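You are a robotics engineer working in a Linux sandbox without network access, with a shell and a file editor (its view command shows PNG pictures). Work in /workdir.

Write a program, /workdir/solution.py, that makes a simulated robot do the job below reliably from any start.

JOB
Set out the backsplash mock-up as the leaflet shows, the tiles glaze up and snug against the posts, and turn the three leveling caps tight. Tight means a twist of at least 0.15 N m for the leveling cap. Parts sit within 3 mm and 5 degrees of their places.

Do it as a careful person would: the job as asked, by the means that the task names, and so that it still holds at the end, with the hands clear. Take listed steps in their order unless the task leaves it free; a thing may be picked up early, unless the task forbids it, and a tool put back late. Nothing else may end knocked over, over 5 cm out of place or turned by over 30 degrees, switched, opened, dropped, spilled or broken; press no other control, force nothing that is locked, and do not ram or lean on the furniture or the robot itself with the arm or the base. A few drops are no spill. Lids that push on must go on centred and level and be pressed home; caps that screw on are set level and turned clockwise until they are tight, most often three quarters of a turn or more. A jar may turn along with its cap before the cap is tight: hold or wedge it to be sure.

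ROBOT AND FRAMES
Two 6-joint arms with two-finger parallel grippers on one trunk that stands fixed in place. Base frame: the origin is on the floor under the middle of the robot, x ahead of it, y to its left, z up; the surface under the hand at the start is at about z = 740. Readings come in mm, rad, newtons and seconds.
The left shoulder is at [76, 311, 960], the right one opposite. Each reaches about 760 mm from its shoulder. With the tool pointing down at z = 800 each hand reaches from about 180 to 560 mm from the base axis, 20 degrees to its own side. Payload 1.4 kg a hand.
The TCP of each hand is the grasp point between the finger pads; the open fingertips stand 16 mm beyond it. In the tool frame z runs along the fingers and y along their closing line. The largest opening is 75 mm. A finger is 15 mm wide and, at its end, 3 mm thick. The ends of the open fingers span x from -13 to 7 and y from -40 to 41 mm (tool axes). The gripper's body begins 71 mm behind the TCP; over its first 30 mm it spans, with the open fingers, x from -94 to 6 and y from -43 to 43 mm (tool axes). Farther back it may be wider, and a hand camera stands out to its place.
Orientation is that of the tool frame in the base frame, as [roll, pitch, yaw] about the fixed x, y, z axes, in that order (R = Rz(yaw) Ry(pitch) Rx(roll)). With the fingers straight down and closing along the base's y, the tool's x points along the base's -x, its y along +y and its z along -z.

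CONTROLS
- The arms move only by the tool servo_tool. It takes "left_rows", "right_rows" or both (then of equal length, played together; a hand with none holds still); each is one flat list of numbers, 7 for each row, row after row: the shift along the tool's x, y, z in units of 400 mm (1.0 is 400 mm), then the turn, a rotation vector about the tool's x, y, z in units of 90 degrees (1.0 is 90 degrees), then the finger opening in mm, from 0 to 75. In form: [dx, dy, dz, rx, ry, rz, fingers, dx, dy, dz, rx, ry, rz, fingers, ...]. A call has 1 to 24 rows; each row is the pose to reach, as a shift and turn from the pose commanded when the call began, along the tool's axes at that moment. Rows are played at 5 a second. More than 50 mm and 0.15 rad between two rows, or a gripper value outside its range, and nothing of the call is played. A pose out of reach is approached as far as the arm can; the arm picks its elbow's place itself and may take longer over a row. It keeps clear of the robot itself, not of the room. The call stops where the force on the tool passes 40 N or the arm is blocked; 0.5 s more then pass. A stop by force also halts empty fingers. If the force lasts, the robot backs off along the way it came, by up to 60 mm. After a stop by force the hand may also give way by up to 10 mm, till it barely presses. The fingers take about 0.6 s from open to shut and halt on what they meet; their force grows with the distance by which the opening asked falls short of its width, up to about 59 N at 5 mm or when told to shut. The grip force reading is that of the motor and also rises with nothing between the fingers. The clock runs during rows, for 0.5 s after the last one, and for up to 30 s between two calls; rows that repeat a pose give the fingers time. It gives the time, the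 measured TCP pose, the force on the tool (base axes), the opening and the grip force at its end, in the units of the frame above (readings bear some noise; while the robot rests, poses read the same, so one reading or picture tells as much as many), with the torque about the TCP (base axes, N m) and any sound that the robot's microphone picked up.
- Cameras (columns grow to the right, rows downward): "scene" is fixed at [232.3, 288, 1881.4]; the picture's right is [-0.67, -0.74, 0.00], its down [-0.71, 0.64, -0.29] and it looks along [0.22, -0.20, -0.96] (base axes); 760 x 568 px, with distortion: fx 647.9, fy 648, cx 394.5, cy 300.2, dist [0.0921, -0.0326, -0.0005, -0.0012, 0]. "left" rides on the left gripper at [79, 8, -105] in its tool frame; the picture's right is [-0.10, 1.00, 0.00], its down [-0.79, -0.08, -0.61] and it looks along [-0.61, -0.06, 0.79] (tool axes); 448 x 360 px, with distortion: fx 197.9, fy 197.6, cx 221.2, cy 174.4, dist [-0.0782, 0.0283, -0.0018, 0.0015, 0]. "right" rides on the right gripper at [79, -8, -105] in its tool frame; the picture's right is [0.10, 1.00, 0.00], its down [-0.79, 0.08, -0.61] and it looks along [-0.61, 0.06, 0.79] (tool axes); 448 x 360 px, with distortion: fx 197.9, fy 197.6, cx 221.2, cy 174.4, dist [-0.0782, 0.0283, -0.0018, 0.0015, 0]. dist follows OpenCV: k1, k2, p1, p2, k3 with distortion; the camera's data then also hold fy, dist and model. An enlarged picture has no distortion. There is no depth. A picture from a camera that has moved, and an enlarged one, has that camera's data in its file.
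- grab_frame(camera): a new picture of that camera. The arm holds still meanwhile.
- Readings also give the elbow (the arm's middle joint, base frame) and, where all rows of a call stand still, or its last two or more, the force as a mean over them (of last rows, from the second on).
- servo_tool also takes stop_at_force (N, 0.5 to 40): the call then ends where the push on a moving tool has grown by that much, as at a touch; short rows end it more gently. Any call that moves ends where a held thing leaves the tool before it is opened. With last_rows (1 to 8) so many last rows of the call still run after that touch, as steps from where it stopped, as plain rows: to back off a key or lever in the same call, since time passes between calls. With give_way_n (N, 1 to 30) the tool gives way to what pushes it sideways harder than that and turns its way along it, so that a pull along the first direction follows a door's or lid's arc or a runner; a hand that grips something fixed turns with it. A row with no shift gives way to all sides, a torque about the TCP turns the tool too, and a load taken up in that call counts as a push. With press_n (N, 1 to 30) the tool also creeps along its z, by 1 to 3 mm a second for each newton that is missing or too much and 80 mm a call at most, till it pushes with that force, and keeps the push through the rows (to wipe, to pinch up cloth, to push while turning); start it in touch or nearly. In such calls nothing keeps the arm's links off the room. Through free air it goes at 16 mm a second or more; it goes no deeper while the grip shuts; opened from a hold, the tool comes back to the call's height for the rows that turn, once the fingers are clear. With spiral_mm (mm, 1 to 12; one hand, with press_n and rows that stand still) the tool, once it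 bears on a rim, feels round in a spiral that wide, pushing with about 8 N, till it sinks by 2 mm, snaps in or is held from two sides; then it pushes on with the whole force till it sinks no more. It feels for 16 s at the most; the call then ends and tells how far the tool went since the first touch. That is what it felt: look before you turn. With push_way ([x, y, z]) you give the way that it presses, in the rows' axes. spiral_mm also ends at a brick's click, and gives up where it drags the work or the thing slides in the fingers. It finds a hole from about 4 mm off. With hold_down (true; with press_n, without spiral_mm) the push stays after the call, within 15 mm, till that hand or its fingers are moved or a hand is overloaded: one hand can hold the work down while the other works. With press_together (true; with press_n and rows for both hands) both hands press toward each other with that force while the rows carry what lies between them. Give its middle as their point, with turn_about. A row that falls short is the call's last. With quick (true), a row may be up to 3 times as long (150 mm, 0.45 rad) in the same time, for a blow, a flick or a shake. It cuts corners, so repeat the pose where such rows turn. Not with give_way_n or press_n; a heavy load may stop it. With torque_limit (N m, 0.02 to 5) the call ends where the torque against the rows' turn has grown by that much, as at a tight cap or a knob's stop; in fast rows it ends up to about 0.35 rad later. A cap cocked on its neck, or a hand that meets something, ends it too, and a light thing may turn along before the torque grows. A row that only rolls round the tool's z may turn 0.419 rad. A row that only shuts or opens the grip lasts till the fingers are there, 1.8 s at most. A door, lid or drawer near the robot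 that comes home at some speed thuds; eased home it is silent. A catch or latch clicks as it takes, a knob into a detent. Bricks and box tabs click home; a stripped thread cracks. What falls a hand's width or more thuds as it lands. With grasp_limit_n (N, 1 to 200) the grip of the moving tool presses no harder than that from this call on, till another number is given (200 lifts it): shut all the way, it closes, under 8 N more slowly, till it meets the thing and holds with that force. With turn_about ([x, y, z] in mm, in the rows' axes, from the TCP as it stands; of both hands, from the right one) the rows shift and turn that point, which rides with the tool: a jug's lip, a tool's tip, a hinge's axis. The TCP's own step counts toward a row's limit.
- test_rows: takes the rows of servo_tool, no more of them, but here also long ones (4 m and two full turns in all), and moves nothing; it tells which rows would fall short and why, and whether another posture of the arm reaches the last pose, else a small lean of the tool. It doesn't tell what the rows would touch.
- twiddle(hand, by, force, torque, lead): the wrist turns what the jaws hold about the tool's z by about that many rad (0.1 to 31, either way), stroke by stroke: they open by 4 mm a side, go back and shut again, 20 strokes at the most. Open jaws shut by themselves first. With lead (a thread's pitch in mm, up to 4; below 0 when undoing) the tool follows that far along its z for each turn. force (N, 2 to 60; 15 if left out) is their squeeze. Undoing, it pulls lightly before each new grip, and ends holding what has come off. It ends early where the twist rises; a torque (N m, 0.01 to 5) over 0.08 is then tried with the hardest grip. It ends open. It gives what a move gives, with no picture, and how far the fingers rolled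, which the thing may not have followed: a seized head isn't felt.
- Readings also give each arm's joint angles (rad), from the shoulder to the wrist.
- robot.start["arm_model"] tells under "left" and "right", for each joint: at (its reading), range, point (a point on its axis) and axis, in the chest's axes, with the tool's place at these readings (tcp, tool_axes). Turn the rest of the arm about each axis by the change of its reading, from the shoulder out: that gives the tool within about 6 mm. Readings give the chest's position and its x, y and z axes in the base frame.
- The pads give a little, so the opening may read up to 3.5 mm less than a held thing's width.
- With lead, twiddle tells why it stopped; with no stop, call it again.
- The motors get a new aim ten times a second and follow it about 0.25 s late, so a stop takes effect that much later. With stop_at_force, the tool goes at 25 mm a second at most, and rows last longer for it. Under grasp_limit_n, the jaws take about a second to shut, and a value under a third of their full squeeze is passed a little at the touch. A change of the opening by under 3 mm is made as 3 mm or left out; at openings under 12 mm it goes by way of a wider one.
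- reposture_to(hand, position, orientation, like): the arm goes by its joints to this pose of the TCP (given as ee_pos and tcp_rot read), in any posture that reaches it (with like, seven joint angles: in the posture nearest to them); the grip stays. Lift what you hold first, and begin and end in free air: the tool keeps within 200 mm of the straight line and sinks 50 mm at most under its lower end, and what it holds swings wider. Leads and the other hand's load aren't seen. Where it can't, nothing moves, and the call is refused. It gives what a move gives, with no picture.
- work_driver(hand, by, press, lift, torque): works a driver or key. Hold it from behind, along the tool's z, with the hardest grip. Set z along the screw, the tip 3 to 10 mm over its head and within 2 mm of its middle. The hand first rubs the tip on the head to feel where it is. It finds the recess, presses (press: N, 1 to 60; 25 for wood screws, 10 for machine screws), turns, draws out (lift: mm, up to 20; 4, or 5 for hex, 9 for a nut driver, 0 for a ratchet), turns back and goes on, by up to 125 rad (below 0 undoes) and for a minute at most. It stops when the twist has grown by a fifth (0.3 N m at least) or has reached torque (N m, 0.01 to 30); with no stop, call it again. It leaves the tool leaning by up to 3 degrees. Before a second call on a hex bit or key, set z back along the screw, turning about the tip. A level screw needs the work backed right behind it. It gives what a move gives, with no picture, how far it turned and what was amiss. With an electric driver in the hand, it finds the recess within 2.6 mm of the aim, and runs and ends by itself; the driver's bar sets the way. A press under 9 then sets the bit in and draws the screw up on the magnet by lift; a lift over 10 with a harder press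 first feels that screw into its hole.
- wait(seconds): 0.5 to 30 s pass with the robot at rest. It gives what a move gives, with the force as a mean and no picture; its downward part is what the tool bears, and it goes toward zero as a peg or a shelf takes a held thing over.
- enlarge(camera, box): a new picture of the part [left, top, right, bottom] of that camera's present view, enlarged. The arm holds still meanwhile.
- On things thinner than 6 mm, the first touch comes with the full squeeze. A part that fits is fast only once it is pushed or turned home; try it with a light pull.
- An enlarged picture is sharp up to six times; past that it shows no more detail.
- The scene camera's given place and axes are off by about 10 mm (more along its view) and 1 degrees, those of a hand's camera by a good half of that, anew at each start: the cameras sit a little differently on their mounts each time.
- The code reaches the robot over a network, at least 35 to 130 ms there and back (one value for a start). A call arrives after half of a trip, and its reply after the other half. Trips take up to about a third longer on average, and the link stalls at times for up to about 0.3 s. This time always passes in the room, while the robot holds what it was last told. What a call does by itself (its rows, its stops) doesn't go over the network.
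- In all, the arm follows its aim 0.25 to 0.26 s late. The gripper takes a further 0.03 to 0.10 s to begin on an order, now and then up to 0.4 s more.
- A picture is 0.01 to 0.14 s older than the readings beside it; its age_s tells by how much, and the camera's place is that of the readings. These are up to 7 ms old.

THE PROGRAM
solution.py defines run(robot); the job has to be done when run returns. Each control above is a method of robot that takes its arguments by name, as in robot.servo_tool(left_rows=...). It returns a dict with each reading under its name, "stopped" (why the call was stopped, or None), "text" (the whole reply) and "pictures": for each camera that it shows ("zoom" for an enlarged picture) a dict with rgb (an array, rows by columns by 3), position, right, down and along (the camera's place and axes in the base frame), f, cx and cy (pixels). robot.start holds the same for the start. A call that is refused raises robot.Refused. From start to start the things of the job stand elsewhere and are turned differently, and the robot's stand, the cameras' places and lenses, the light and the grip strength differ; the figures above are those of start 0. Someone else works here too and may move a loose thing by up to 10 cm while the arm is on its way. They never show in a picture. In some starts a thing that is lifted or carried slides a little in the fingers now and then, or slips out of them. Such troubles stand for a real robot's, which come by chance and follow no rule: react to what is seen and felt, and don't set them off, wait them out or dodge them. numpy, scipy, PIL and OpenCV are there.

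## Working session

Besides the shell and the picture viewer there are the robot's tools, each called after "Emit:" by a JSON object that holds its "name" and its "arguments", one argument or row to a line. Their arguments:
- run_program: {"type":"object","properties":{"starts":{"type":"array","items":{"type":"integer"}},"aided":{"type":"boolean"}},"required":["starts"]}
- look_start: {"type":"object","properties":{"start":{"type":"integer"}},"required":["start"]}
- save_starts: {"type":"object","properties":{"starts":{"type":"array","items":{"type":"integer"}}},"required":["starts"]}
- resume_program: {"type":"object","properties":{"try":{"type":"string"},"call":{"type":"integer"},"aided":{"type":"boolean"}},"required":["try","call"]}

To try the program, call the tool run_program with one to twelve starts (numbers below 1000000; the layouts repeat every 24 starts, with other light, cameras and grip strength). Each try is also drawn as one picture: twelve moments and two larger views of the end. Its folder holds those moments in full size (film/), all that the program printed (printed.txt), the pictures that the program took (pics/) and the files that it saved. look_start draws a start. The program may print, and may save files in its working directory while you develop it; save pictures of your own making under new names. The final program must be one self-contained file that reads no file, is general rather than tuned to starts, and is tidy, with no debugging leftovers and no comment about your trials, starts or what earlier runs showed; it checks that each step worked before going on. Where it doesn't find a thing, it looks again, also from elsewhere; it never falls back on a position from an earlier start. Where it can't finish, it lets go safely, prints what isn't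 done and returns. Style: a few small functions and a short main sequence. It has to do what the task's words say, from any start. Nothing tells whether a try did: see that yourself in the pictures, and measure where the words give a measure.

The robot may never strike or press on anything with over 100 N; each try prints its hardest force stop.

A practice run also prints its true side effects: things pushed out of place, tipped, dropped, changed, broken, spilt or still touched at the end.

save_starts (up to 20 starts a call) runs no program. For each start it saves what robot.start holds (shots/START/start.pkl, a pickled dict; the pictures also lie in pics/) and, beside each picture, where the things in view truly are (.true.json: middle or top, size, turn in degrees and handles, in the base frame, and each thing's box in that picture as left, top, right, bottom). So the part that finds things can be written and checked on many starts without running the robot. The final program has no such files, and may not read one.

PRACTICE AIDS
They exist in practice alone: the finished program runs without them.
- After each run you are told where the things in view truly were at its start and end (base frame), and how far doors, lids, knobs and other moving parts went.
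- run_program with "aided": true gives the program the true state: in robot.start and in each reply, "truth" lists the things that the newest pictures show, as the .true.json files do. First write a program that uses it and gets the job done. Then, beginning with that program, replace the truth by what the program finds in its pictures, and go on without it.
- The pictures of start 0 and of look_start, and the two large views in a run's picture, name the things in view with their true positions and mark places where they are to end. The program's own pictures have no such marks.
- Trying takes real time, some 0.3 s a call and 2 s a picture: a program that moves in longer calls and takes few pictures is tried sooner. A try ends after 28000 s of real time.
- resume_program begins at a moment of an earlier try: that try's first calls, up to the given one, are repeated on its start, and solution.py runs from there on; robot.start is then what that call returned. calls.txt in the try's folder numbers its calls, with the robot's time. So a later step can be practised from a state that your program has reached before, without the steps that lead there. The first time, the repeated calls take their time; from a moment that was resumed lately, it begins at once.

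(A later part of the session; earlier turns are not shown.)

```bash
cd /workdir/dev; cat src/60_plan.py
```

```text
# ---------------------------------------------------------------- planning

class Slot:
    """Where a part belongs on the board, the offsets (x, y, yaw) through which it slides there, and the force that seats it."""

    def __init__(self, kind, x, y, z=0.0, yaw=0, way=((0, 0, 0),), press=(0, 0, 0)):
        self.kind, self.seat, self.press = kind, shift(x, y, z) @ turn(Z, yaw * DEG), press
        self.way = [shift(x + dx, y + dy) @ turn(Z, spin * DEG) @ shift(-x, -y) for dx, dy, spin in way]

    def __str__(self):
        return 'the %s at (%.0f, %.0f) on the board' % (self.kind, *self.seat[:2, 3])


# A full tile barely fits between two posts, so it enters corner first and is swung in along the middle post.
CORNER_FIRST = np.array([(6, 10, 4), (6, 6.5, 4), (-7, 6, 4), (-6, 0, 2), (-3, -1.5, 0)])
DIAGONAL = np.array([(5, 5, 0), (-1, -1, 0)])
FAR_ROW = ([Slot('teal tile', 52 * side, 26.8, way=CORNER_FIRST * (side, 1, side), press=(0, -3, 0)) for side in (-1, 1)]
           + [Slot('half tile', 129.8 * side, 26.8, way=DIAGONAL * (side, 1, 1), press=(-2.5 * side, -2, 0)) for side in (-1, 1)])
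NEAR_ROW = [Slot(kind, x, -26.8, way=[(0, -20, 0)]) for kind, x in (('cream tile', 0), ('teal tile', -104.6), ('teal tile', 104.6))]
SPACERS = [Slot('spacer', 52.3 * side, -30, 1.7, yaw=90) for side in (-1, 1)]
PUSH_GAP = 8.0
TRIM = Slot('trim', 0, PIN_Y)
CAPS = [Slot('cap', x, 0, TILE_THICK) for x in POSTS]

# How each part is taken: the hand's turns and its shifts along the part, pairs of a sideways tilt and
# the height of the fingertips over the part's underside, and the openings for taking it and letting it go.
Grip = namedtuple('Grip', 'spins shifts stances wide narrow')
FULL_TILE = Grip((0, 180), (-30, -15, 0, 15, 30), [(0, 2.5)], 69, 61)
GRIPS = {
    'teal tile': FULL_TILE,
    'cream tile': FULL_TILE,
    'half tile': Grip((0, 90, 180, 270), (-12, -6, 0, 6, 12), [(0, 2.5)], 69, 60),
    'trim': Grip((0, 180), range(-80, 81, 20), [(0, 5.0), (12, 1.0), (-12, 1.0)], 32, 23),
    'spacer': Grip(np.arange(0, 360, 22.5), (0,), [(0, 13.0), (0, 17.0)], 32, 27),
    'cap': Grip(range(0, 360, 15), (0,), [(0, 15.0)], 46, 38),
}


def grasps(kind, leans=range(-30, 56, 5), shifts=None):
    """Tool poses in the part's frame, and what each of them costs."""
    grip = GRIPS[kind]
    spin, along, lean, stance = grid(grip.spins, shifts or grip.shifts, leans, range(len(grip.stances)))
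    roll, height = np.array(grip.stances)[stance].T
    tools = turn(Z, spin * DEG) @ shift(along) @ turn(Y, -lean * DEG) @ turn(X, roll * DEG) @ DOWN @ shift(z=-11)
    tips = np.transpose(grid([FINGER[0, 1], FRONT], (-grip.wide / 2, grip.wide / 2), [TIP]))
    cost = np.abs(lean - 5) / 60 + np.abs(along) / 45 + (stance > 0)
    if kind == 'spacer':
        cost += np.abs(np.sin(spin * DEG)) + 3 * np.abs(np.sin(2 * spin * DEG))
    return shift(z=height - carry(tools, tips)[..., 2].min(-1)) @ tools, cost


def strain(arm, tools):
    """What it costs the arm to take up the poses: more near the limits of its joints, endless beyond."""
    q = arm.joints(tools)
    room = slack(q)
    cost = 3 * np.maximum(0.3 - room, 0) + 3 * np.maximum(STIFF_ELBOW + 0.2 - q[..., 2], 0)
    return np.where((room > 0.05) & (body_gap(tools) > 8), cost, np.inf)


def effort(relief, arm, tools, opening):
    """The strain of the poses, and more where the hand comes near something."""
    cost = strain(arm, tools)
    fine = np.isfinite(cost)
    points = carry(tools[fine], hand_points(opening))
    cost[fine] += np.where(relief.clearance(points, 2) > -0.5, 0.6 * (relief.clearance(points, 7) < -0.5), np.inf)
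    return cost


def seatings(slot):
    """The poses, in the board's frame, in which a part can be brought to its slot, and their costs."""
    tilts = (0, 5, 10, 15) if slot in FAR_ROW else (0,)
    tilt, spin = grid(tilts, np.arange(0, 360, 15 if slot.kind == 'cap' else 180))
    return slot.seat @ shift(y=-25) @ turn(X, tilt * DEG) @ shift(y=25) @ turn(Z, spin * DEG), tilt / 6


def placing_costs(relief, arm, board, slot, tools):
    """The cost of each seating with each of the grasps."""
    seats, cost = seatings(slot)
    seats = shift(z=6 * (slot is TRIM)) @ seats
    offsets = slot.way[:1] + [np.eye(4)] * (slot in FAR_ROW)
    return cost[:, None] + np.max([effort(relief, arm, (board.pose @ offset @ seats)[:, None] @ tools, GRIPS[slot.kind].narrow)
                                   for offset in offsets], 0)


def crowding(relief, top, thing, poses):
    """How near the thing comes to others in each pose on the table: 0 with room for the hand, endless with none."""
    points = carry(poses, thing.points)
    points[..., 2] = TABLE + 4
    fine = (relief.clearance(points, 1) > 0) & (top.depth(points).min(1) > 20) & (points[..., 0].min(1) > 235)
    return np.where(fine, 2 * (relief.clearance(points, 12) < 0) + (relief.clearance(points, 28) < 0), np.inf)


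def free_spots(relief, top, thing):
    """Poses on the table at which the thing can be put down for a new grasp."""
    x, y, yaw = grid(np.arange(290, 600, 40), np.arange(-480, 481, 40), np.arange(0, 180, 180 if thing.kind == 'cap' else 20))
    spots = shift(x, y, TABLE) @ turn(Z, yaw * DEG)
    return spots[crowding(relief, top, thing, spots) == 0]


Plan = namedtuple('Plan', 'cost thing arm grasp spot')


def plan_move(bench, thing, slot):
    """The best way to take the thing: to its slot, or to a spot from which it can go there."""
    tools, cost = grasps(thing.kind)
    wide, relief = GRIPS[thing.kind].wide, Relief(bench.all_but(thing))
    taking = [cost + effort(relief, arm, thing.pose @ tools, wide) for arm in bench.arms]
    placing = [placing_costs(relief, arm, bench.board, slot, tools).min(0) for arm in bench.arms]
    plans = [Plan((take + place).min(), thing, arm, tools[(take + place).argmin()], None)
             for arm, take, place in zip(bench.arms, taking, placing)]
    if min(plan.cost for plan in plans) > 2.5 + np.min(taking) + np.min(cost + placing):
        spots = free_spots(relief, bench.top, thing)
        costs = [[via(arm, spots, tools, ends) for arm, ends in zip(bench.arms, both)] for both in (taking, cost + placing)]
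        totals = np.min(costs, 1).sum(0)
        for i in np.argsort(totals)[:min(12, np.isfinite(totals).sum())]:
            there = np.array([effort(relief, arm, spots[i] @ tools, wide) for arm in bench.arms])
            number, best = np.unravel_index((taking + there).argmin(), there.shape)
            total = 2 + (taking + there).min() + (there + cost + placing).min()
            plans.append(Plan(total, thing, bench.arms[number], tools[best], spots[i]))
    return min(plans, key=lambda plan: plan.cost)


def via(arm, spots, tools, costs):
    """For each spot, the least cost of a grasp that also works there."""
    best = np.argsort(costs)[:min(24, np.isfinite(costs).sum())]
    if len(best) == 0 or len(spots) == 0:
        return np.full(len(spots), np.inf)
    return (strain(arm, spots[:, None] @ tools[best]) + costs[best]).min(1)


def fingertip_poses(arm, point):
    """Tool poses with the lowest corner of the shut fingers at a point, and their costs.

    The rubber of the fingertips only bears up to a lean of 45 degrees.
    """
    away = point - arm.base[:3, 3]
    lean, spin = grid(np.arange(-10, 45, 6), np.arange(-108, 109, 18))
    tools = turn(Z, np.arctan2(away[1], away[0])) @ turn(Y, -lean * DEG) @ turn(Z, spin * DEG) @ DOWN
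    tips = carry(tools, FINGER_EDGES[:4])
    weights = np.exp(-2 * tips[..., 2:])
    lowest = (tips * weights).sum(1) / weights.sum(1)
    lowest[:, 2] = tips[..., 2].min(1)
    return shift(*(point - lowest).T) @ tools, np.abs(lean) / 40 + np.abs(spin) / 400


def distances_to_go(bench, relief, thing, cell):
    """For a grid of shifts of the thing, the cost of dragging it on to where it is easy to take."""
    steps = np.arange(-25, 26) * cell
    poses = shift(*grid(steps, steps)) @ thing.pose
    toll = 1 + crowding(relief, bench.top, thing, poses)
    to_go = np.full(len(poses), np.inf)
    tools, cost = grasps(thing.kind, leans=(-5, 10, 25), shifts=(0,))
    to_go[toll < 5] = 6 * np.min([cost + effort(relief, arm, poses[toll < 5, None] @ tools, GRIPS[thing.kind].wide)
                                  for arm in bench.arms], (0, 2))
    to_go += 2 * toll
    to_go, toll = to_go.reshape(len(steps), -1), toll.reshape(len(steps), -1)
    for _ in steps:
        to_go = np.minimum(to_go, minimum_filter(to_go, 3) + toll)
    return np.minimum(to_go, minimum_filter(to_go, 3) + 4)


def plan_drag(bench, thing, cell=20):
    """The best straight pull, with a fingertip on its top, for a thing that cannot be taken where it lies."""
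    relief = Relief(bench.all_but(thing))
    angles = yaw_of(thing.pose) + np.arange(24) * 15 * DEG
    ways = np.column_stack([np.cos(angles), np.sin(angles)])
    shifts = ways[:, None] * cell * np.arange(1, 21)[:, None]
    moves = shift(shifts[..., 0], shifts[..., 1])
    toll = 1 + crowding(relief, bench.top, thing, moves.reshape(-1, 4, 4) @ thing.pose).reshape(moves.shape[:2])
    left = distances_to_go(bench, relief, thing, cell)[tuple(np.moveaxis(np.int32((shifts / cell).round()) + 25, -1, 0))]
    route = (0.7 * toll.cumsum(1) + left) / 4
    size, best = thing.corners.max(0), Plan(np.inf, thing, None, None, None)
    spots = {(x * (size[0] - inset), y * max(size[1] - inset, 0), inset)
             for inset in (12, 7) for x in (-1, -0.5, 0, 0.5, 1) for y in (-1, 0, 1)}
    for x, y, inset in spots:
        point = carry(thing.pose, [(x, y, size[2])])[0]
        lever = (point - thing.place)[:2]
        skew = (np.abs(ways @ (lever[1], -lever[0])) + np.maximum(-ways @ lever, 0)) / (20 + size[0] / 3) + (12 - inset) / 3
        for arm in bench.arms:
            tools, cost = fingertip_poses(arm, point)
            cost = cost + effort(relief, arm, tools, 0)
            for i in np.argsort(cost)[:min(3, np.isfinite(cost).sum())]:
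                total = np.where(np.isfinite(route), 0.0, np.inf)
                total[total == 0] = effort(relief, arm, moves[total == 0] @ tools[i], 0)
                total = cost[i] + np.maximum.accumulate(total, 1) + route + skew[:, None]
                if total.min() < best.cost:
                    best = Plan(total.min(), thing, arm, inv(thing.pose) @ tools[i], moves.reshape(-1, 4, 4)[total.argmin()] @ thing.pose)
    return best


def plan_slide(bench, tile, way):
    """The plan to slide a tile that lies on the board, with a fingertip on its middle."""
    relief, move, plans = Relief(bench.all_but(tile)), shift(*bench.board.pose[:3, :3] @ way), []
    for arm in bench.arms:
        tools, cost = fingertip_poses(arm, tile.place + TILE_THICK * UP)
        cost = cost + np.maximum(effort(relief, arm, tools, 0), effort(relief, arm, move @ tools, 0))
        plans.append(Plan(cost.min() + arm.is_parked, tile, arm, inv(tile.pose) @ tools[cost.argmin()], move @ tile.pose))
    return min(plans, key=lambda plan: plan.cost)


def plan_push(bench, tile, stroke):
    """The plan to stand the shut fingers before a tile of the near row, so that they push it home as they open."""
    relief, plans = Relief(bench.all_but(tile)), []
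    tools, cost = grasps(tile.kind, shifts=(0,))
    tools = bench.board.pose @ shift(*(inv(bench.board.pose) @ tile.pose)[:2, 3] - (0, 25 + PUSH_GAP), 0.8) @ tools
    for arm in bench.arms:
        total = 3 * cost + np.maximum(effort(relief, arm, tools, 0), effort(relief, arm, tools, 2 * stroke))
        plans.append(Plan(total.min() + arm.is_parked / 2, tile, arm, inv(bench.board.pose) @ tools[total.argmin()], None))
    return min(plans, key=lambda plan: plan.cost)
```

```bash
cd /workdir/dev; cat src/70_skills.py src/80_job.py; cat dbg.py p5.py p8.py build.py lib.py
```

```text
# ---------------------------------------------------------------- taking and putting down

def approach(bench, plan, opening):
    """Brings the hand over a thing, makes sure that it is still there, and gives the tool pose at it."""
    arm, thing, expected = plan.arm, plan.thing, plan.thing.place
    if not np.isfinite(plan.cost):
        raise Trouble('the %s is out of reach' % thing.kind)
    bench.travel(arm, arm.joints(shift(z=45) @ thing.pose @ plan.grasp), opening)
    if not bench.measure(arm, thing) or norm(thing.place - expected) > 12:
        thing.measured = False
        raise Trouble('the %s is not where it was' % thing.kind)
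    return thing.pose @ plan.grasp


def pick(bench, plan):
    """Takes a thing.  The fingers centre and square it; the readings tell the rest of the grasp."""
    arm, thing = plan.arm, plan.thing
    tool = approach(bench, plan, GRIPS[thing.kind].wide)
    arm.glide(shift(z=16) @ tool)
    arm.settle_at(tool, within=1.3, tries=2)
    arm.grip(0)
    arm.held, thing.slot = thing, None
    arm.grasp = to_pose(to_step(inv(arm.pose) @ tool) * (1, 0, 1, 0, 1, 0)) @ inv(plan.grasp)
    arm.glide(shift(z=25) @ arm.pose)


def let_go(arm, rise=30):
    thing = arm.held
    thing.pose, arm.held = arm.pose @ arm.grasp, None
    arm.glide(arm.pose)
    arm.grip(arm.width + 11)
    arm.glide(shift(z=14) @ arm.pose, shift(z=rise) @ arm.pose)


def put_down(bench, arm, spot):
    thing = arm.held
    bench.travel(arm, arm.joints(shift(z=25) @ spot @ inv(arm.grasp)))
    arm.glide(shift(z=-3) @ spot @ inv(arm.grasp), pace=0.15)
    let_go(arm)
    thing.pose, thing.measured = flat(thing.pose, TABLE), False


def drag(bench, plan):
    """Presses a fingertip on the thing and slides it to the plan's spot."""
    arm, thing = plan.arm, plan.thing
    move = plan.spot[:2, 3] - thing.place[:2]
    start = approach(bench, plan, 0)
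    arm.settle_at(shift(z=4) @ start, within=1.5, tries=2)
    arm.glide(start, pace=0.1, force=-1.5 * UP)
    arm.glide(start, force=-4.5 * UP)
    arm.glide(shift(*move) @ start, pace=0.25, force=np.append(3 * move / norm(move), -4.5))
    end = arm.pose
    arm.glide(end)
    arm.glide(shift(z=25) @ end)
    thing.pose, thing.measured = shift(*(end - start)[:2, 3]) @ thing.pose, False


def fetch(bench, slot):
    """Gets a part for the slot into a hand that can put it there."""
    for _ in range(10):
        things = bench.loose(slot.kind)
        plan = min((plan_move(bench, thing, slot) for thing in things), key=lambda plan: plan.cost)
        if not np.isfinite(plan.cost):
            drag(bench, min((plan_drag(bench, thing) for thing in things), key=lambda plan: plan.cost))
            continue
        pick(bench, plan)
        if plan.spot is None:
            return plan.arm
        put_down(bench, plan.arm, plan.spot)
    raise Trouble('no %s could be taken' % slot.kind)


# ---------------------------------------------------------------- work on the board

def hover_over(bench, arm, slot, height):
    """Brings the held part over its slot and measures the board; gives the tool pose for an offset from the seat."""
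    relief = Relief(bench.all_but(arm.held))
    costs = placing_costs(relief, arm, bench.board, slot, inv(arm.grasp)[None])[:, 0]
    seat = seatings(slot)[0][costs.argmin()]

    def tool(offset=np.eye(4), z=0.0):
        return bench.board.pose @ shift(z=z) @ offset @ seat @ inv(arm.grasp)

    bench.travel(arm, arm.joints(tool(slot.way[0], height)))
    arm.held.pose = arm.pose @ arm.grasp
    if slot.kind in ('spacer', 'cap'):
        bench.measure_held(arm)
    bench.measure_board(View(arm))
    return tool


def offset_of(bench, thing):
    """How far a part is from its seat: x and y along the board, z, and its turn in degrees."""
    pose = inv(bench.board.pose) @ thing.pose
    spin, period = (yaw_of(pose) - yaw_of(thing.slot.seat)) / DEG, 180
    return np.append(pose[:3, 3] - thing.slot.seat[:3, 3], (spin + period / 2) % period - period / 2)


def inspect(bench, thing):
    """Measures a part against the board, both in one view, and gives its offset from its seat."""
    for lean, spin in VIEWPOINTS:
        arm = bench.handy_arm(thing.place)
        if bench.face(arm, thing.place, lean, 0, spin, 170) and bench.measure_board(View(arm)):
            guess = flat(inv(bench.board.pose) @ thing.pose, thing.slot.seat[2, 3])
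            fit = best_fit(bench.close_up(arm, thing), thing.kind, bench.board.pose @ around(guess, 4, 1),
                           [3, 3, 0.2, 0.002, 0.002, 0.04], others=bench.all_but(thing), search=3)
            if fit.score > GOOD:
                thing.pose, thing.measured = fit.pose, True
                return offset_of(bench, thing)
    thing.slot, thing.measured = None, False
    raise Trouble('the %s is not to be seen in its place' % thing.kind)


def lay_far_tile(bench, arm, slot):
    """Slides the tile in against the posts; tells whether it lies right."""
    tile, tool = arm.held, hover_over(bench, arm, slot, 24)
    arm.settle_at(tool(slot.way[0], 5), within=1.2, tries=3)
    arm.glide(tool(slot.way[0], 0), pace=0.1, relax=False)
    arm.glide(*[tool(offset, -0.5) for offset in slot.way], pace=0.06)
    arm.glide(tool(slot.way[-1], -1), pace=0.1, force=bench.board.pose[:3, :3] @ slot.press - 0.7 * UP)
    tile.slot = slot
    let_go(arm)
    for attempt in range(3):
        x, y, _, spin = inspect(bench, tile)
        if max(abs(x), abs(y), abs(spin)) > 4.5:
            return False
        if max(abs(x) - 0.4, y, abs(spin) - 0.6) < 0.9 + 0.3 * attempt:
            return True
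        drag(bench, plan_slide(bench, tile, 1.5 * np.array(slot.press)))
        tile.pose = bench.board.pose @ slot.seat
    return False


def push_home(bench, tile):
    """Pushes a tile of the near row against its post, by opening the fingers before it."""
    stroke = min(PUSH_GAP - offset_of(bench, tile)[Y] + 3, 37)
    plan = plan_push(bench, tile, stroke)
    if not np.isfinite(plan.cost):
        raise Trouble('%s cannot be pushed home' % tile.slot)
    arm = plan.arm
    bench.travel(arm, arm.joints(shift(z=40) @ bench.board.pose @ plan.grasp), 0)
    bench.measure_board(View(arm))
    arm.settle_at(bench.board.pose @ plan.grasp, (2, 1.2, 1), bench.board.pose)
    arm.grip(2 * stroke)
    arm.grip(2 * stroke - 12)
    arm.glide(shift(z=30) @ arm.pose)
    tile.pose = shift(*-offset_of(bench, tile)[Y] * bench.board.pose[:3, Y]) @ tile.pose


def lay_near_tile(bench, arm, slot):
    """Lays the tile before its place, where the fingers have room, and pushes it home; tells whether it lies right."""
    tile, tool = arm.held, hover_over(bench, arm, slot, 24)
    arm.glide(tool(slot.way[0], 6))
    arm.settle_at(tool(slot.way[0], 1.8), (0.4, 2, 1), bench.board.pose, tries=8)
    tile.slot = slot
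    let_go(arm)
    x, y, _, spin = inspect(bench, tile)
    if abs(x) > 1.1 or abs(spin) > 4:
        return False
    for _ in range(3):
        push_home(bench, tile)
        x, y, _, spin = inspect(bench, tile)
        if y > -0.9 and abs(spin) < 1.5:
            break
    if max(abs(x), abs(y), abs(spin)) < 1.7:
        return True
    drag(bench, plan_slide(bench, tile, (0, -22, 0)))
    return False


# ---------------------------------------------------------------- the job

def set_aside(bench):
    """Puts down what the hands hold."""
    for arm in bench.arms:
        if arm.held:
            relief = Relief(bench.all_but(arm.held))
            spots = free_spots(relief, bench.top, arm.held)
            cost = effort(relief, arm, spots @ inv(arm.grasp), GRIPS[arm.held.kind].wide)
            put_down(bench, arm, spots[np.argmin(cost + norm(spots[:, :2, 3] - arm.pose[:2, 3], axis=1) / 300)])


def fill(bench, slot, skill):
    """Brings a part to the slot, and takes it again until it sits right."""
    for _ in range(8):
        try:
            set_aside(bench)
            arm = fetch(bench, slot)
            part = arm.held
            if skill(bench, arm, slot):
                return
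            part.slot, part.measured = None, False
        except Trouble as trouble:
            print('Trying again:', trouble)
    raise Trouble('%s is not in place' % slot)
import pickle,copy,traceback,base64,zlib
np.set_printoptions(precision=1,suppress=True,linewidth=190)
LOG=[];CK={};LIMIT=[1800]
class Proxy:
    def __init__(s,r,n=0): s.r=r;s.start=dict(r.start,pictures={'left':dict(f=198,cx=222,cy=177),'right':dict(f=198,cx=222,cy=177),**r.start.get('pictures',{})});s.Refused=r.Refused;s.n=n;s.t=0;s.truth=r.start.get('truth')
    def __getattr__(s,k):
        def f(**a):
            if s.t>LIMIT[0]:raise SystemError('time limit')
            rep=getattr(s.r,k)(**a);s.n+=1;s.t=rep.get('time',s.t);s.truth=rep.get('truth',s.truth)
            if k!='enlarge':LOG.append(('call',s.n,k,{x:y for x,y in a.items() if 'rows' not in x},{x:y for x,y in rep.items() if x not in('pictures','truth')}))
            elif 'truth' in rep:LOG.append(('truth',s.n,rep['truth']))
            return rep
        return f
P=[None]
_vi=View.__init__
def _view(s,arm,*a,**k):
    _vi(s,arm,*a,**k);s.n=P[0].n;LOG.append(('view',s.n,dict(side=arm.side,q=s.q,sense=s.sense,width=s.width,f=s.f,centre=s.centre,errors=arm.errors)))
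View.__init__=_view
_fi=Fit.__init__
def _fit(s,view,kind,guess,*a,**k):
    _fi(s,view,kind,guess,*a,**k)
    if kind!='board' or s.score>.5:LOG.append(('fit',view.n,kind,s.score,s.seen,guess,s.pose,np.float32(view.pixels(carry(s.seen,s.points))) if s.score else None,getattr(s,'hits',None)))
Fit.__init__=_fit
_pl=Arm.play
def _play(s,aims,*a,**k):
    r=_pl(s,aims,*a,**k);LOG.append(('aim',P[0].n,s.side,s.aim,s.q,s.sense));return r
Arm.play=_play
def note(*a):
    t=' '.join(f'{x:.2f}' if isinstance(x,float) else str(x) for x in a);LOG.append(('note',P[0].n,f'[{P[0].n} t{P[0].t:.0f}] {t}'))
def st(p): return to_step(p)*[1,1,1,1/DEG,1/DEG,1/DEG]
def checkpoint(b,name):
    CK[name]=(P[0].n,dict(arms=[{k:(b.things.index(v) if k=='held' and v else v) for k,v in vars(a).items() if k not in('robot','reply')} for a in b.arms],top=b.top.corners,
      things=[(t.kind,t.pose,t.solids[0].corners if t.kind=='leaflet' else None,ALL.index(t.slot) if t.slot else None,t.measured) for t in b.things]));CK[name]=pickle.loads(pickle.dumps(CK[name]));note('checkpoint',name)
ALL=FAR_ROW+NEAR_ROW+SPACERS+[TRIM]+CAPS
def restore(robot,ck):
    n,d=ck;P[0].n=n;b=Bench(robot);b.top=Solid(d['top'])
    for k,p,c,s,m in d['things']:
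        t=Thing(k,p,None if c is None else [Solid(c)]);t.slot=None if s is None else ALL[s];t.measured=m;b.things.append(t)
    b.board=b.things[0]
    for a,x in zip(b.arms,d['arms']):
        vars(a).update(x)
        if a.held is not None:a.held=b.things[a.held]
    return b
def harness(robot,f):
    P[0]=Proxy(robot)
    try: f(P[0])
    except Exception: note(traceback.format_exc());print(traceback.format_exc()[-120:])
    pickle.dump((LOG,CK),open('log.pkl','wb'));print('calls',P[0].n,'t',P[0].t)
def resumed(robot):
    def d(ck): return sum(np.abs(Arm(robot,a['side']).q-a['q']).sum() for a in ck[1]['arms'])
    ck=min(CKS.values(),key=d);b=restore(robot,ck);note('resumed',d(ck));return b
def traced(name,show):
    f=globals()[name]
    def g(*a,**k):
        r=f(*a,**k);note(name,*show(r,*a));return r
    globals()[name]=g
def true_of(b,t):
    T=P[0].truth or [];N={'teal tile':'teal sub','cream tile':'cream sub','half tile':'half','spacer':'spacer','trim':'trim','cap':'cap'}[t.kind]
    B=[x for x in T if 'board' in x['name']];C=[x for x in T if N in x['name']]
    if not B or not C:return None
    B=shift(*B[0]['centre'][:2],764)@turn(Z,B[0]['yaw']*DEG);me=inv(b.board.pose)@t.pose
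    x=min(C,key=lambda x:norm((inv(B)@shift(*x['centre']))[:2,3]-me[:2,3]));p=inv(B)@shift(*x['centre'])@turn(Z,x['yaw']*DEG)
    return np.array([*(p-me)[:2,3],x['foot_top_z'][0]-764-me[2,3],((yaw_of(p)-yaw_of(me))/DEG+90*(t.kind=='spacer')+90)%180-90,x['tilt']])
traced('pick',lambda r,b,p:(p.thing.kind,p.arm.side[0],'c',float(p.cost),'lean',round(np.degrees(np.arccos(-p.grasp[2,2]))),'stage' if p.spot is not None else '','w',p.arm.width,st(p.arm.grasp@p.grasp)))
traced('drag',lambda r,b,p:(p.thing.kind,p.arm.side[0],'to',p.spot[:2,3],'got',p.thing.place[:2]))
traced('inspect',lambda r,b,t:(t.slot.kind,t.slot.seat[:2,3].round(),r,'true-me',true_of(b,t)))
_ex=Bench.examine
def _examine(b,t):
    was=t.pose;r=_ex(b,t);d=st(inv(was)@t.pose)
    if not r or norm(d[:2])>6 or (abs(d[5])>3 and 'tile' in t.kind and abs(abs(d[5])-90)>4):note('examine',t.kind,r,t.place[:2],'vs exp',d[[0,1,5]])
    return r
Bench.examine=_examine
_la=Bench.look_again
def _look(b):
    n=len(b.things);_la(b);note('look_again',[(t.kind,t.place[:2].round()) for t in b.things[n:]])
Bench.look_again=_look

import builtins
def print(*a):
    if a and str(a[0]).startswith('Trying'):note('TROUBLE',*a[1:])
    else:builtins.print(*a)
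traced('push_home',lambda r,b,t:())
def job(robot):
    b=Bench(robot);b.take_stock();note(''.join(t.kind[:2] for t in b.things));checkpoint(b,'stock')
    for slot in FAR_ROW+NEAR_ROW:
        fill(b,slot,lay_far_tile if slot in FAR_ROW else lay_near_tile)
        checkpoint(b,str(ALL.index(slot)))
    for a in b.arms:b.travel(a,a.parked)
    checkpoint(b,'tiles')
def run(robot): harness(robot,job)
def job(robot):
    b=resumed(robot);a=b.arms[0]
    T=sorted([t for t in b.things if t.kind in('teal tile','cream tile')],key=lambda t:-norm(t.place[:2]-a.base[:2,3]))
    for n,lean,spin,N in[(0,50,0,5),(0,45,0,5),(0,45,90,5),(0,45,-90,5),(0,40,90,5),(0,40,-105,5),(1,35,90,5),(0,45,45,5),(0,40,45,5),(0,40,0,5),(2,50,0,5),(2,45,90,5)]:
        t=T[n];b.examine(t);point=t.place+(0,0,10);tools,c=fingertip_poses(a,point);L,S=grid(np.arange(-10,61,5),np.arange(-105,106,15))
        tool=tools[np.argmin(abs(L-lean)*10+abs(S-spin))];was=t.place
        way=-(point-a.base[:3,3])*(1,1,0);way/=norm(way)
        b.travel(a,a.joints(shift(z=30)@tool),0);a.settle_at(shift(z=4)@tool,1.5,2)
        a.glide(tool,pace=0.1,force=-1.5*UP);a.glide(tool,force=-N*UP);p0=a.pose[:3,3]
        a.glide(shift(*15*way)@tool,pace=.25,force=.66*N*way-N*UP);p1=a.pose[:3,3];a.glide(a.pose);a.glide(shift(z=25)@a.pose)
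        t.pose=shift(*7*way)@t.pose;b.examine(t);note(lean,spin,N,'finger',p1-p0,'z',p0[2]-tool[2,3],'tile',t.place-was)
def run(robot): harness(robot,job)
import sys,glob,pickle,base64,zlib
src=''.join(open(f).read() for f in sorted(glob.glob('/workdir/dev/src/*.py')))
for f in sys.argv[1:]:
    if f.startswith('ck='):
        CKS={}
        for x in f[3:].split(','):
            r,n=x.split(':');ck=pickle.load(open(f'/workdir/runs/{r}/log.pkl','rb'))[1][n];print('resume',r,'at call',ck[0]);CKS[x]=ck
        src+='\n\nCKS=pickle.loads(zlib.decompress(base64.b64decode(%r)))\n'%base64.b64encode(zlib.compress(pickle.dumps(CKS)))
    else: src+='\n\n'+open('/workdir/dev/'+f).read()
open('/workdir/solution.py','w').write(src.rstrip()+'\n')
import glob,pickle,json,sys
from util import mont
for _f in sorted(glob.glob('/workdir/dev/src/*.py')): exec(compile(open(_f).read(),_f,'exec'))
np.set_printoptions(precision=2,suppress=True,linewidth=190)
class Fake:
    def __init__(s,start): s.start=start
def mkview(d,arms):
    v=View.__new__(View);v.arm=arms[d['side']!='left'];v.q=d['q'];v.sense=d['sense'];v.width=d['width'];v.rgb=d['rgb'].astype(np.float32);v.f=d['f'];v.centre=d['centre'];v.tag=d['tag'];v.d=d;return v
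def load(run):
    s,L=pickle.load(open(f'/workdir/runs/{run}/log.pkl','rb'));arms=[Arm(Fake(s),x) for x in('left','right')]
    return s,arms,[mkview(d,arms) for d in L if 'rgb' in d]
KIND={'tile mock-up board':'board','cream half tile':'half tile','teal subway tile':'teal tile','cream subway tile':'cream tile','joint spacer':'spacer','edge trim':'trim','leveling cap':'cap'}
def tpose(t): return shift(*t['centre'][:2],764 if 'board' in t['name'] else 740)@turn(Z,t['yaw']*DEG)
def truth(s): return [Thing(KIND[t['name']],tpose(t)) for t in {(t['name'],tuple(t['centre'])):t for t in s['truth']}.values()]
def show(v,fits=(),k=2,gam=.8):
    im=cv2.resize(np.uint8(255*(v.rgb/255)**gam),None,fx=k,fy=k,interpolation=cv2.INTER_CUBIC)
    for f in fits:
        if not hasattr(f,'points'):continue
        for p,h in zip(v.pixels(carry(f.seen,f.points)),f.hits): cv2.circle(im,tuple(np.int32((p+.5)*k)),0 if k<2 else 1,(0,255,0) if h else (255,0,255),-1)
    return im
def replay(run):
    d=glob.glob(f'/workdir/runs/{run}')[0];L,CK=pickle.load(open(d+'/log.pkl','rb'));s=pickle.load(open('/workdir/shots/0/start.pkl','rb'))
    vs=[l for l in L if l[0]=='view'];files=sorted(glob.glob(d+'/pics/*_zoom.png'),key=lambda f:int(f.split('/')[-1].split('_')[0]))[-len(vs):]
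    def get(n):
        i=[l[1] for l in vs].index(n);x=vs[i][2];a=Arm(Fake(s),x['side']);a.errors=x['errors'];a.q,a.sense,a.width=x['q'],x['sense'],x['width']
        v=mkview(dict(x,rgb=cv2.cvtColor(cv2.imread(files[i]),cv2.COLOR_BGR2RGB),tag=n),[a,a]);v.n=n;return v
    return L,CK,get
def st(p): return to_step(p)*[1,1,1,1/DEG,1/DEG,1/DEG]
def from_ck(run,name):
    ALL=FAR_ROW+NEAR_ROW+SPACERS+[TRIM]+CAPS
    n,d=pickle.load(open(f'/workdir/runs/{run}/log.pkl','rb'))[1][name];b=Bench(Fake(pickle.load(open('/workdir/shots/0/start.pkl','rb'))));b.top=Solid(d['top'])
    for k,p,c,s,m in d['things']:
        t=Thing(k,p,None if c is None else [Solid(c)]);t.slot=None if s is None else ALL[s];t.measured=m;b.things.append(t)
    b.board=b.things[0]
    for a,x in zip(b.arms,d['arms']):vars(a).update(x)
    return b
```

```bash
cd /workdir/dev; cat notes.py traj.py ov.py t19.py t26.py; ls /workdir/runs | tail -30
```

```text
import pickle,sys,glob
for r in sys.argv[1:]:
  for d in sorted(glob.glob(f'/workdir/runs/{r}*')):
    print('==',d)
    for l in pickle.load(open(d+'/log.pkl','rb'))[0]:
        if l[0]=='note' and 'checkpoint' not in l[2]:print(' '.join(l[2].split())[-260:])
        elif l[0]=='call' and (l[4]['stopped'] or 'out of reach' in l[4]['text']):print('  STOP',l[1],l[4]['stopped'],'' if l[4]['stopped'] else [x for x in l[4]['text'].split('\n') if 'out of reach' in x][0][-110:])
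from lib import *
d=glob.glob(f'/workdir/runs/{sys.argv[1]}')[0];L,CK=pickle.load(open(d+'/log.pkl','rb'));a0,a1=map(int,sys.argv[2:4])
s=pickle.load(open('/workdir/shots/0/start.pkl','rb'));arms=[Arm(Fake(s),x) for x in('left','right')];B=shift(z=740);side=0
A={l[1]:l for l in L if l[0]=='aim'}
for l in L:
    if l[0]=='call' and l[1] in A:side=int(A[l[1]][2]=='right')
    if l[0]=='view':side=int(l[2]['side']=='right');arms[side].errors=l[2]['errors']
    if l[0]=='fit' and l[2]=='board' and l[3]>.78:B=l[6]
    if a0<=l[1]<=a1:
        if l[0]=='call':
            a=arms[side];a.read(l[4]);T=inv(B)@a.true_pose(a.q);r=l[4]
            print(l[1],l[3] or '',round(r['time']),a.side[0],'tcp',T[:3,3].round(1),'z',T[:3,2],'e',((A[l[1]][3]-A[l[1]][4])/DEG).round(1) if l[1] in A else '','F',(B[:3,:3].T@r[a.side+'_contact_force']).round(1),'w',a.width,'q',a.q,(r['stopped'] or '')[:70])
        if l[0]=='fit':print('   fit',l[2],round(l[3],2),(to_step(inv(l[5])@l[6])*[1,1,1,57,57,57]).round(1),(inv(B)@l[6])[:3,3].round(1))
        if l[0]=='note':print('  ',l[2][:150])
import pickle,sys,glob,cv2,numpy as np
from util import mont
d=glob.glob(f'/workdir/runs/{sys.argv[1]}')[0];L=pickle.load(open(d+'/log.pkl','rb'))[0]
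views=[l[1] for l in L if l[0]=='view'];first=views[0];files=sorted(glob.glob(d+'/pics/*_zoom.png'),key=lambda f:int(f.split('/')[-1].split('_')[0]))[-len(views):]
ims=[];lab=[];k=2;sc=.7
for a in sys.argv[2:]:
    if '.' in a: sc=float(a);continue
    n=min(views,key=lambda v:abs(v-int(a)));im=cv2.cvtColor(cv2.imread(files[views.index(n)]),cv2.COLOR_BGR2RGB);im=cv2.resize(im,None,fx=k,fy=k,interpolation=cv2.INTER_CUBIC);t=str(n)
    F=[l for l in L if l[0]=='fit' and l[1]==n and l[7] is not None]
    for kind in {l[2] for l in F}:
        G=[l for l in F if l[2]==kind]
        for l in (G if len(G)<4 else [max(G,key=lambda l:l[3])]):
            t+=f' {kind} {l[3]:.2f}'
            for p,h in zip(l[7],l[8]):cv2.circle(im,tuple(np.int32((p+.5)*k)),1,(0,255,0) if h else (255,0,255),-1)
    ims.append(im);lab.append(t);print(t)
mont(ims,'/tmp/m.png',3 if len(ims)!=4 and sc<.75 else 2 if sc>.55 else 4,sc,lab)
from t16 import *
def run(k,b=None):
    b=b or offline(k);t0=time.time();out=[]
    for slot in FAR_ROW+NEAR_ROW+SPACERS+[TRIM]+CAPS:
        o=f'{slot.kind[:4]}:'
        for _ in range(5):
            c=[t for t in b.things if t.kind==slot.kind and not t.slot]
            p=min((plan_move(b,t,slot) for t in c),key=lambda p:p.cost);t=p.thing
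            if not np.isfinite(p.cost):
                r=min(norm(t.place[:2]-a.base[:2,3]) for a in b.arms)
                p=min((plan_drag(b,t) for t in c),key=lambda p:p.cost) if slot.kind not in('spacer','cap') else p;t=p.thing
                if not np.isfinite(p.cost):o+=f'STUCK{r:.0f}';break
                z=(t.pose@p.grasp)[:3,2];o+=f'D{p.arm.side[0]}{r:.0f}/{np.degrees(np.arccos(-z[2])):.0f}@{carry(p.grasp,[(0,0,16)])[0,0]:.0f}{(p.spot[:2,3]-t.place[:2]).round().astype(int).tolist()}'.replace(' ','');t.pose=p.spot;continue
            o+=f'{p.arm.side[0]}{p.cost:.1f}({desc(p.grasp)})'
            if p.spot is not None:t.pose=p.spot;o+='>';continue
            c=placing_costs(Relief(b.all_but(t)),p.arm,b.board,slot,p.grasp[None])[:,0];tl=seatings(slot)[1][c.argmin()]*6
            if tl:o+=f'T{tl:.0f}'
            if slot in NEAR_ROW:
                t.pose=b.board.pose@slot.way[0]@slot.seat;o+=f"P{plan_push(b,t,31).cost:.1f}"
            break
        t.pose=b.board.pose@slot.seat;t.slot=slot;out.append(o)
    print(k,round(time.time()-t0),' '.join(out),flush=True)
if __name__=='__main__':
  for k in map(int,sys.argv[1:]):run(k)
from lib import *
W={'teal':1.1,'cream':1.1,'half':.53,'none':0,None:0}
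R=[]
for n,d in enumerate(sorted(sum([glob.glob(f'/workdir/runs/{x}*') for x in sys.argv[1:]],[]))):
    L=pickle.load(open(d+'/log.pkl','rb'))[0];C={l[1]:l for l in L if l[0]=='call'};kind=None;last={}
    for l in L:
        if l[0]=='note' and '] pick ' in l[2]:kind=l[2].split()[3]
        if l[0]=='aim' and C[l[1]][2]=='servo_tool':
            r=C[l[1]][4];w=r[l[2]+'_width'];k=kind if 5<w<55 and abs(r[l[2]+'_grip_force'])>10 else 'none';q=l[4]
            z=(shift(z=960)@link_poses(q)[-1]@FLANGE)[2,3]
            if z>800 and not r['stopped'] and l[2] in last and q[2]>-.85:R.append(np.concatenate([[n*2+(l[2]=='left')],(q-l[3])/DEG,l[5],gravity_torques(q),W.get(k,.5)*pushing_torques(q,UP)/STIFFNESS/DEG,(q-last[l[2]])/DEG]))
            last[l[2]]=q
R=np.array(R);print(len(R));r,s,g,p,dq=np.split(R[:,1:],5,1)
for j in range(6):
    ok=(abs(r[:,j])<2)&(abs(s[:,j])>.99)&(abs(dq[:,j])>.5);A=np.c_[np.ones(len(R)),g[:,j],s[:,j],s[:,j]*abs(g[:,j]),p[:,j]][ok];y=r[ok,j];c=np.linalg.lstsq(A,y,rcond=None)[0]
    print('J',j+1,ok.sum(),'g range',np.percentile(g[ok,j],[5,50,95]),'coef[1,g,s,s|g|,payload]',c.round(3).tolist(),'sd',y.std().round(2),(y-A@c).std().round(2))
    res=[];cs=[]
    for a in np.unique(R[:,0]):
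        m=R[ok,0]==a
        if m.sum()>25:B=A[m][:,[0,2]];e=(y-A@c)[m];k=np.linalg.lstsq(B,e,rcond=None)[0];cs.append(k);res+=list(e-B@k)
    print('    per-arm sd of bias,friction',np.std(cs,0),'res',np.std(res).round(2))
009_start0
009_start10
009_start3
009_start4
009_start5
009_start9
010_start9
011_start0
011_start9
012_start0
012_start4
013_start1
013_start3
013_start7
013_start9
014_start0
015_start0
016_start0
017_start1
017_start3
017_start7
017_start9
018_start0
019_start0
020_start0
020_start2
020_start3
020_start4
020_start7
020_start9
```

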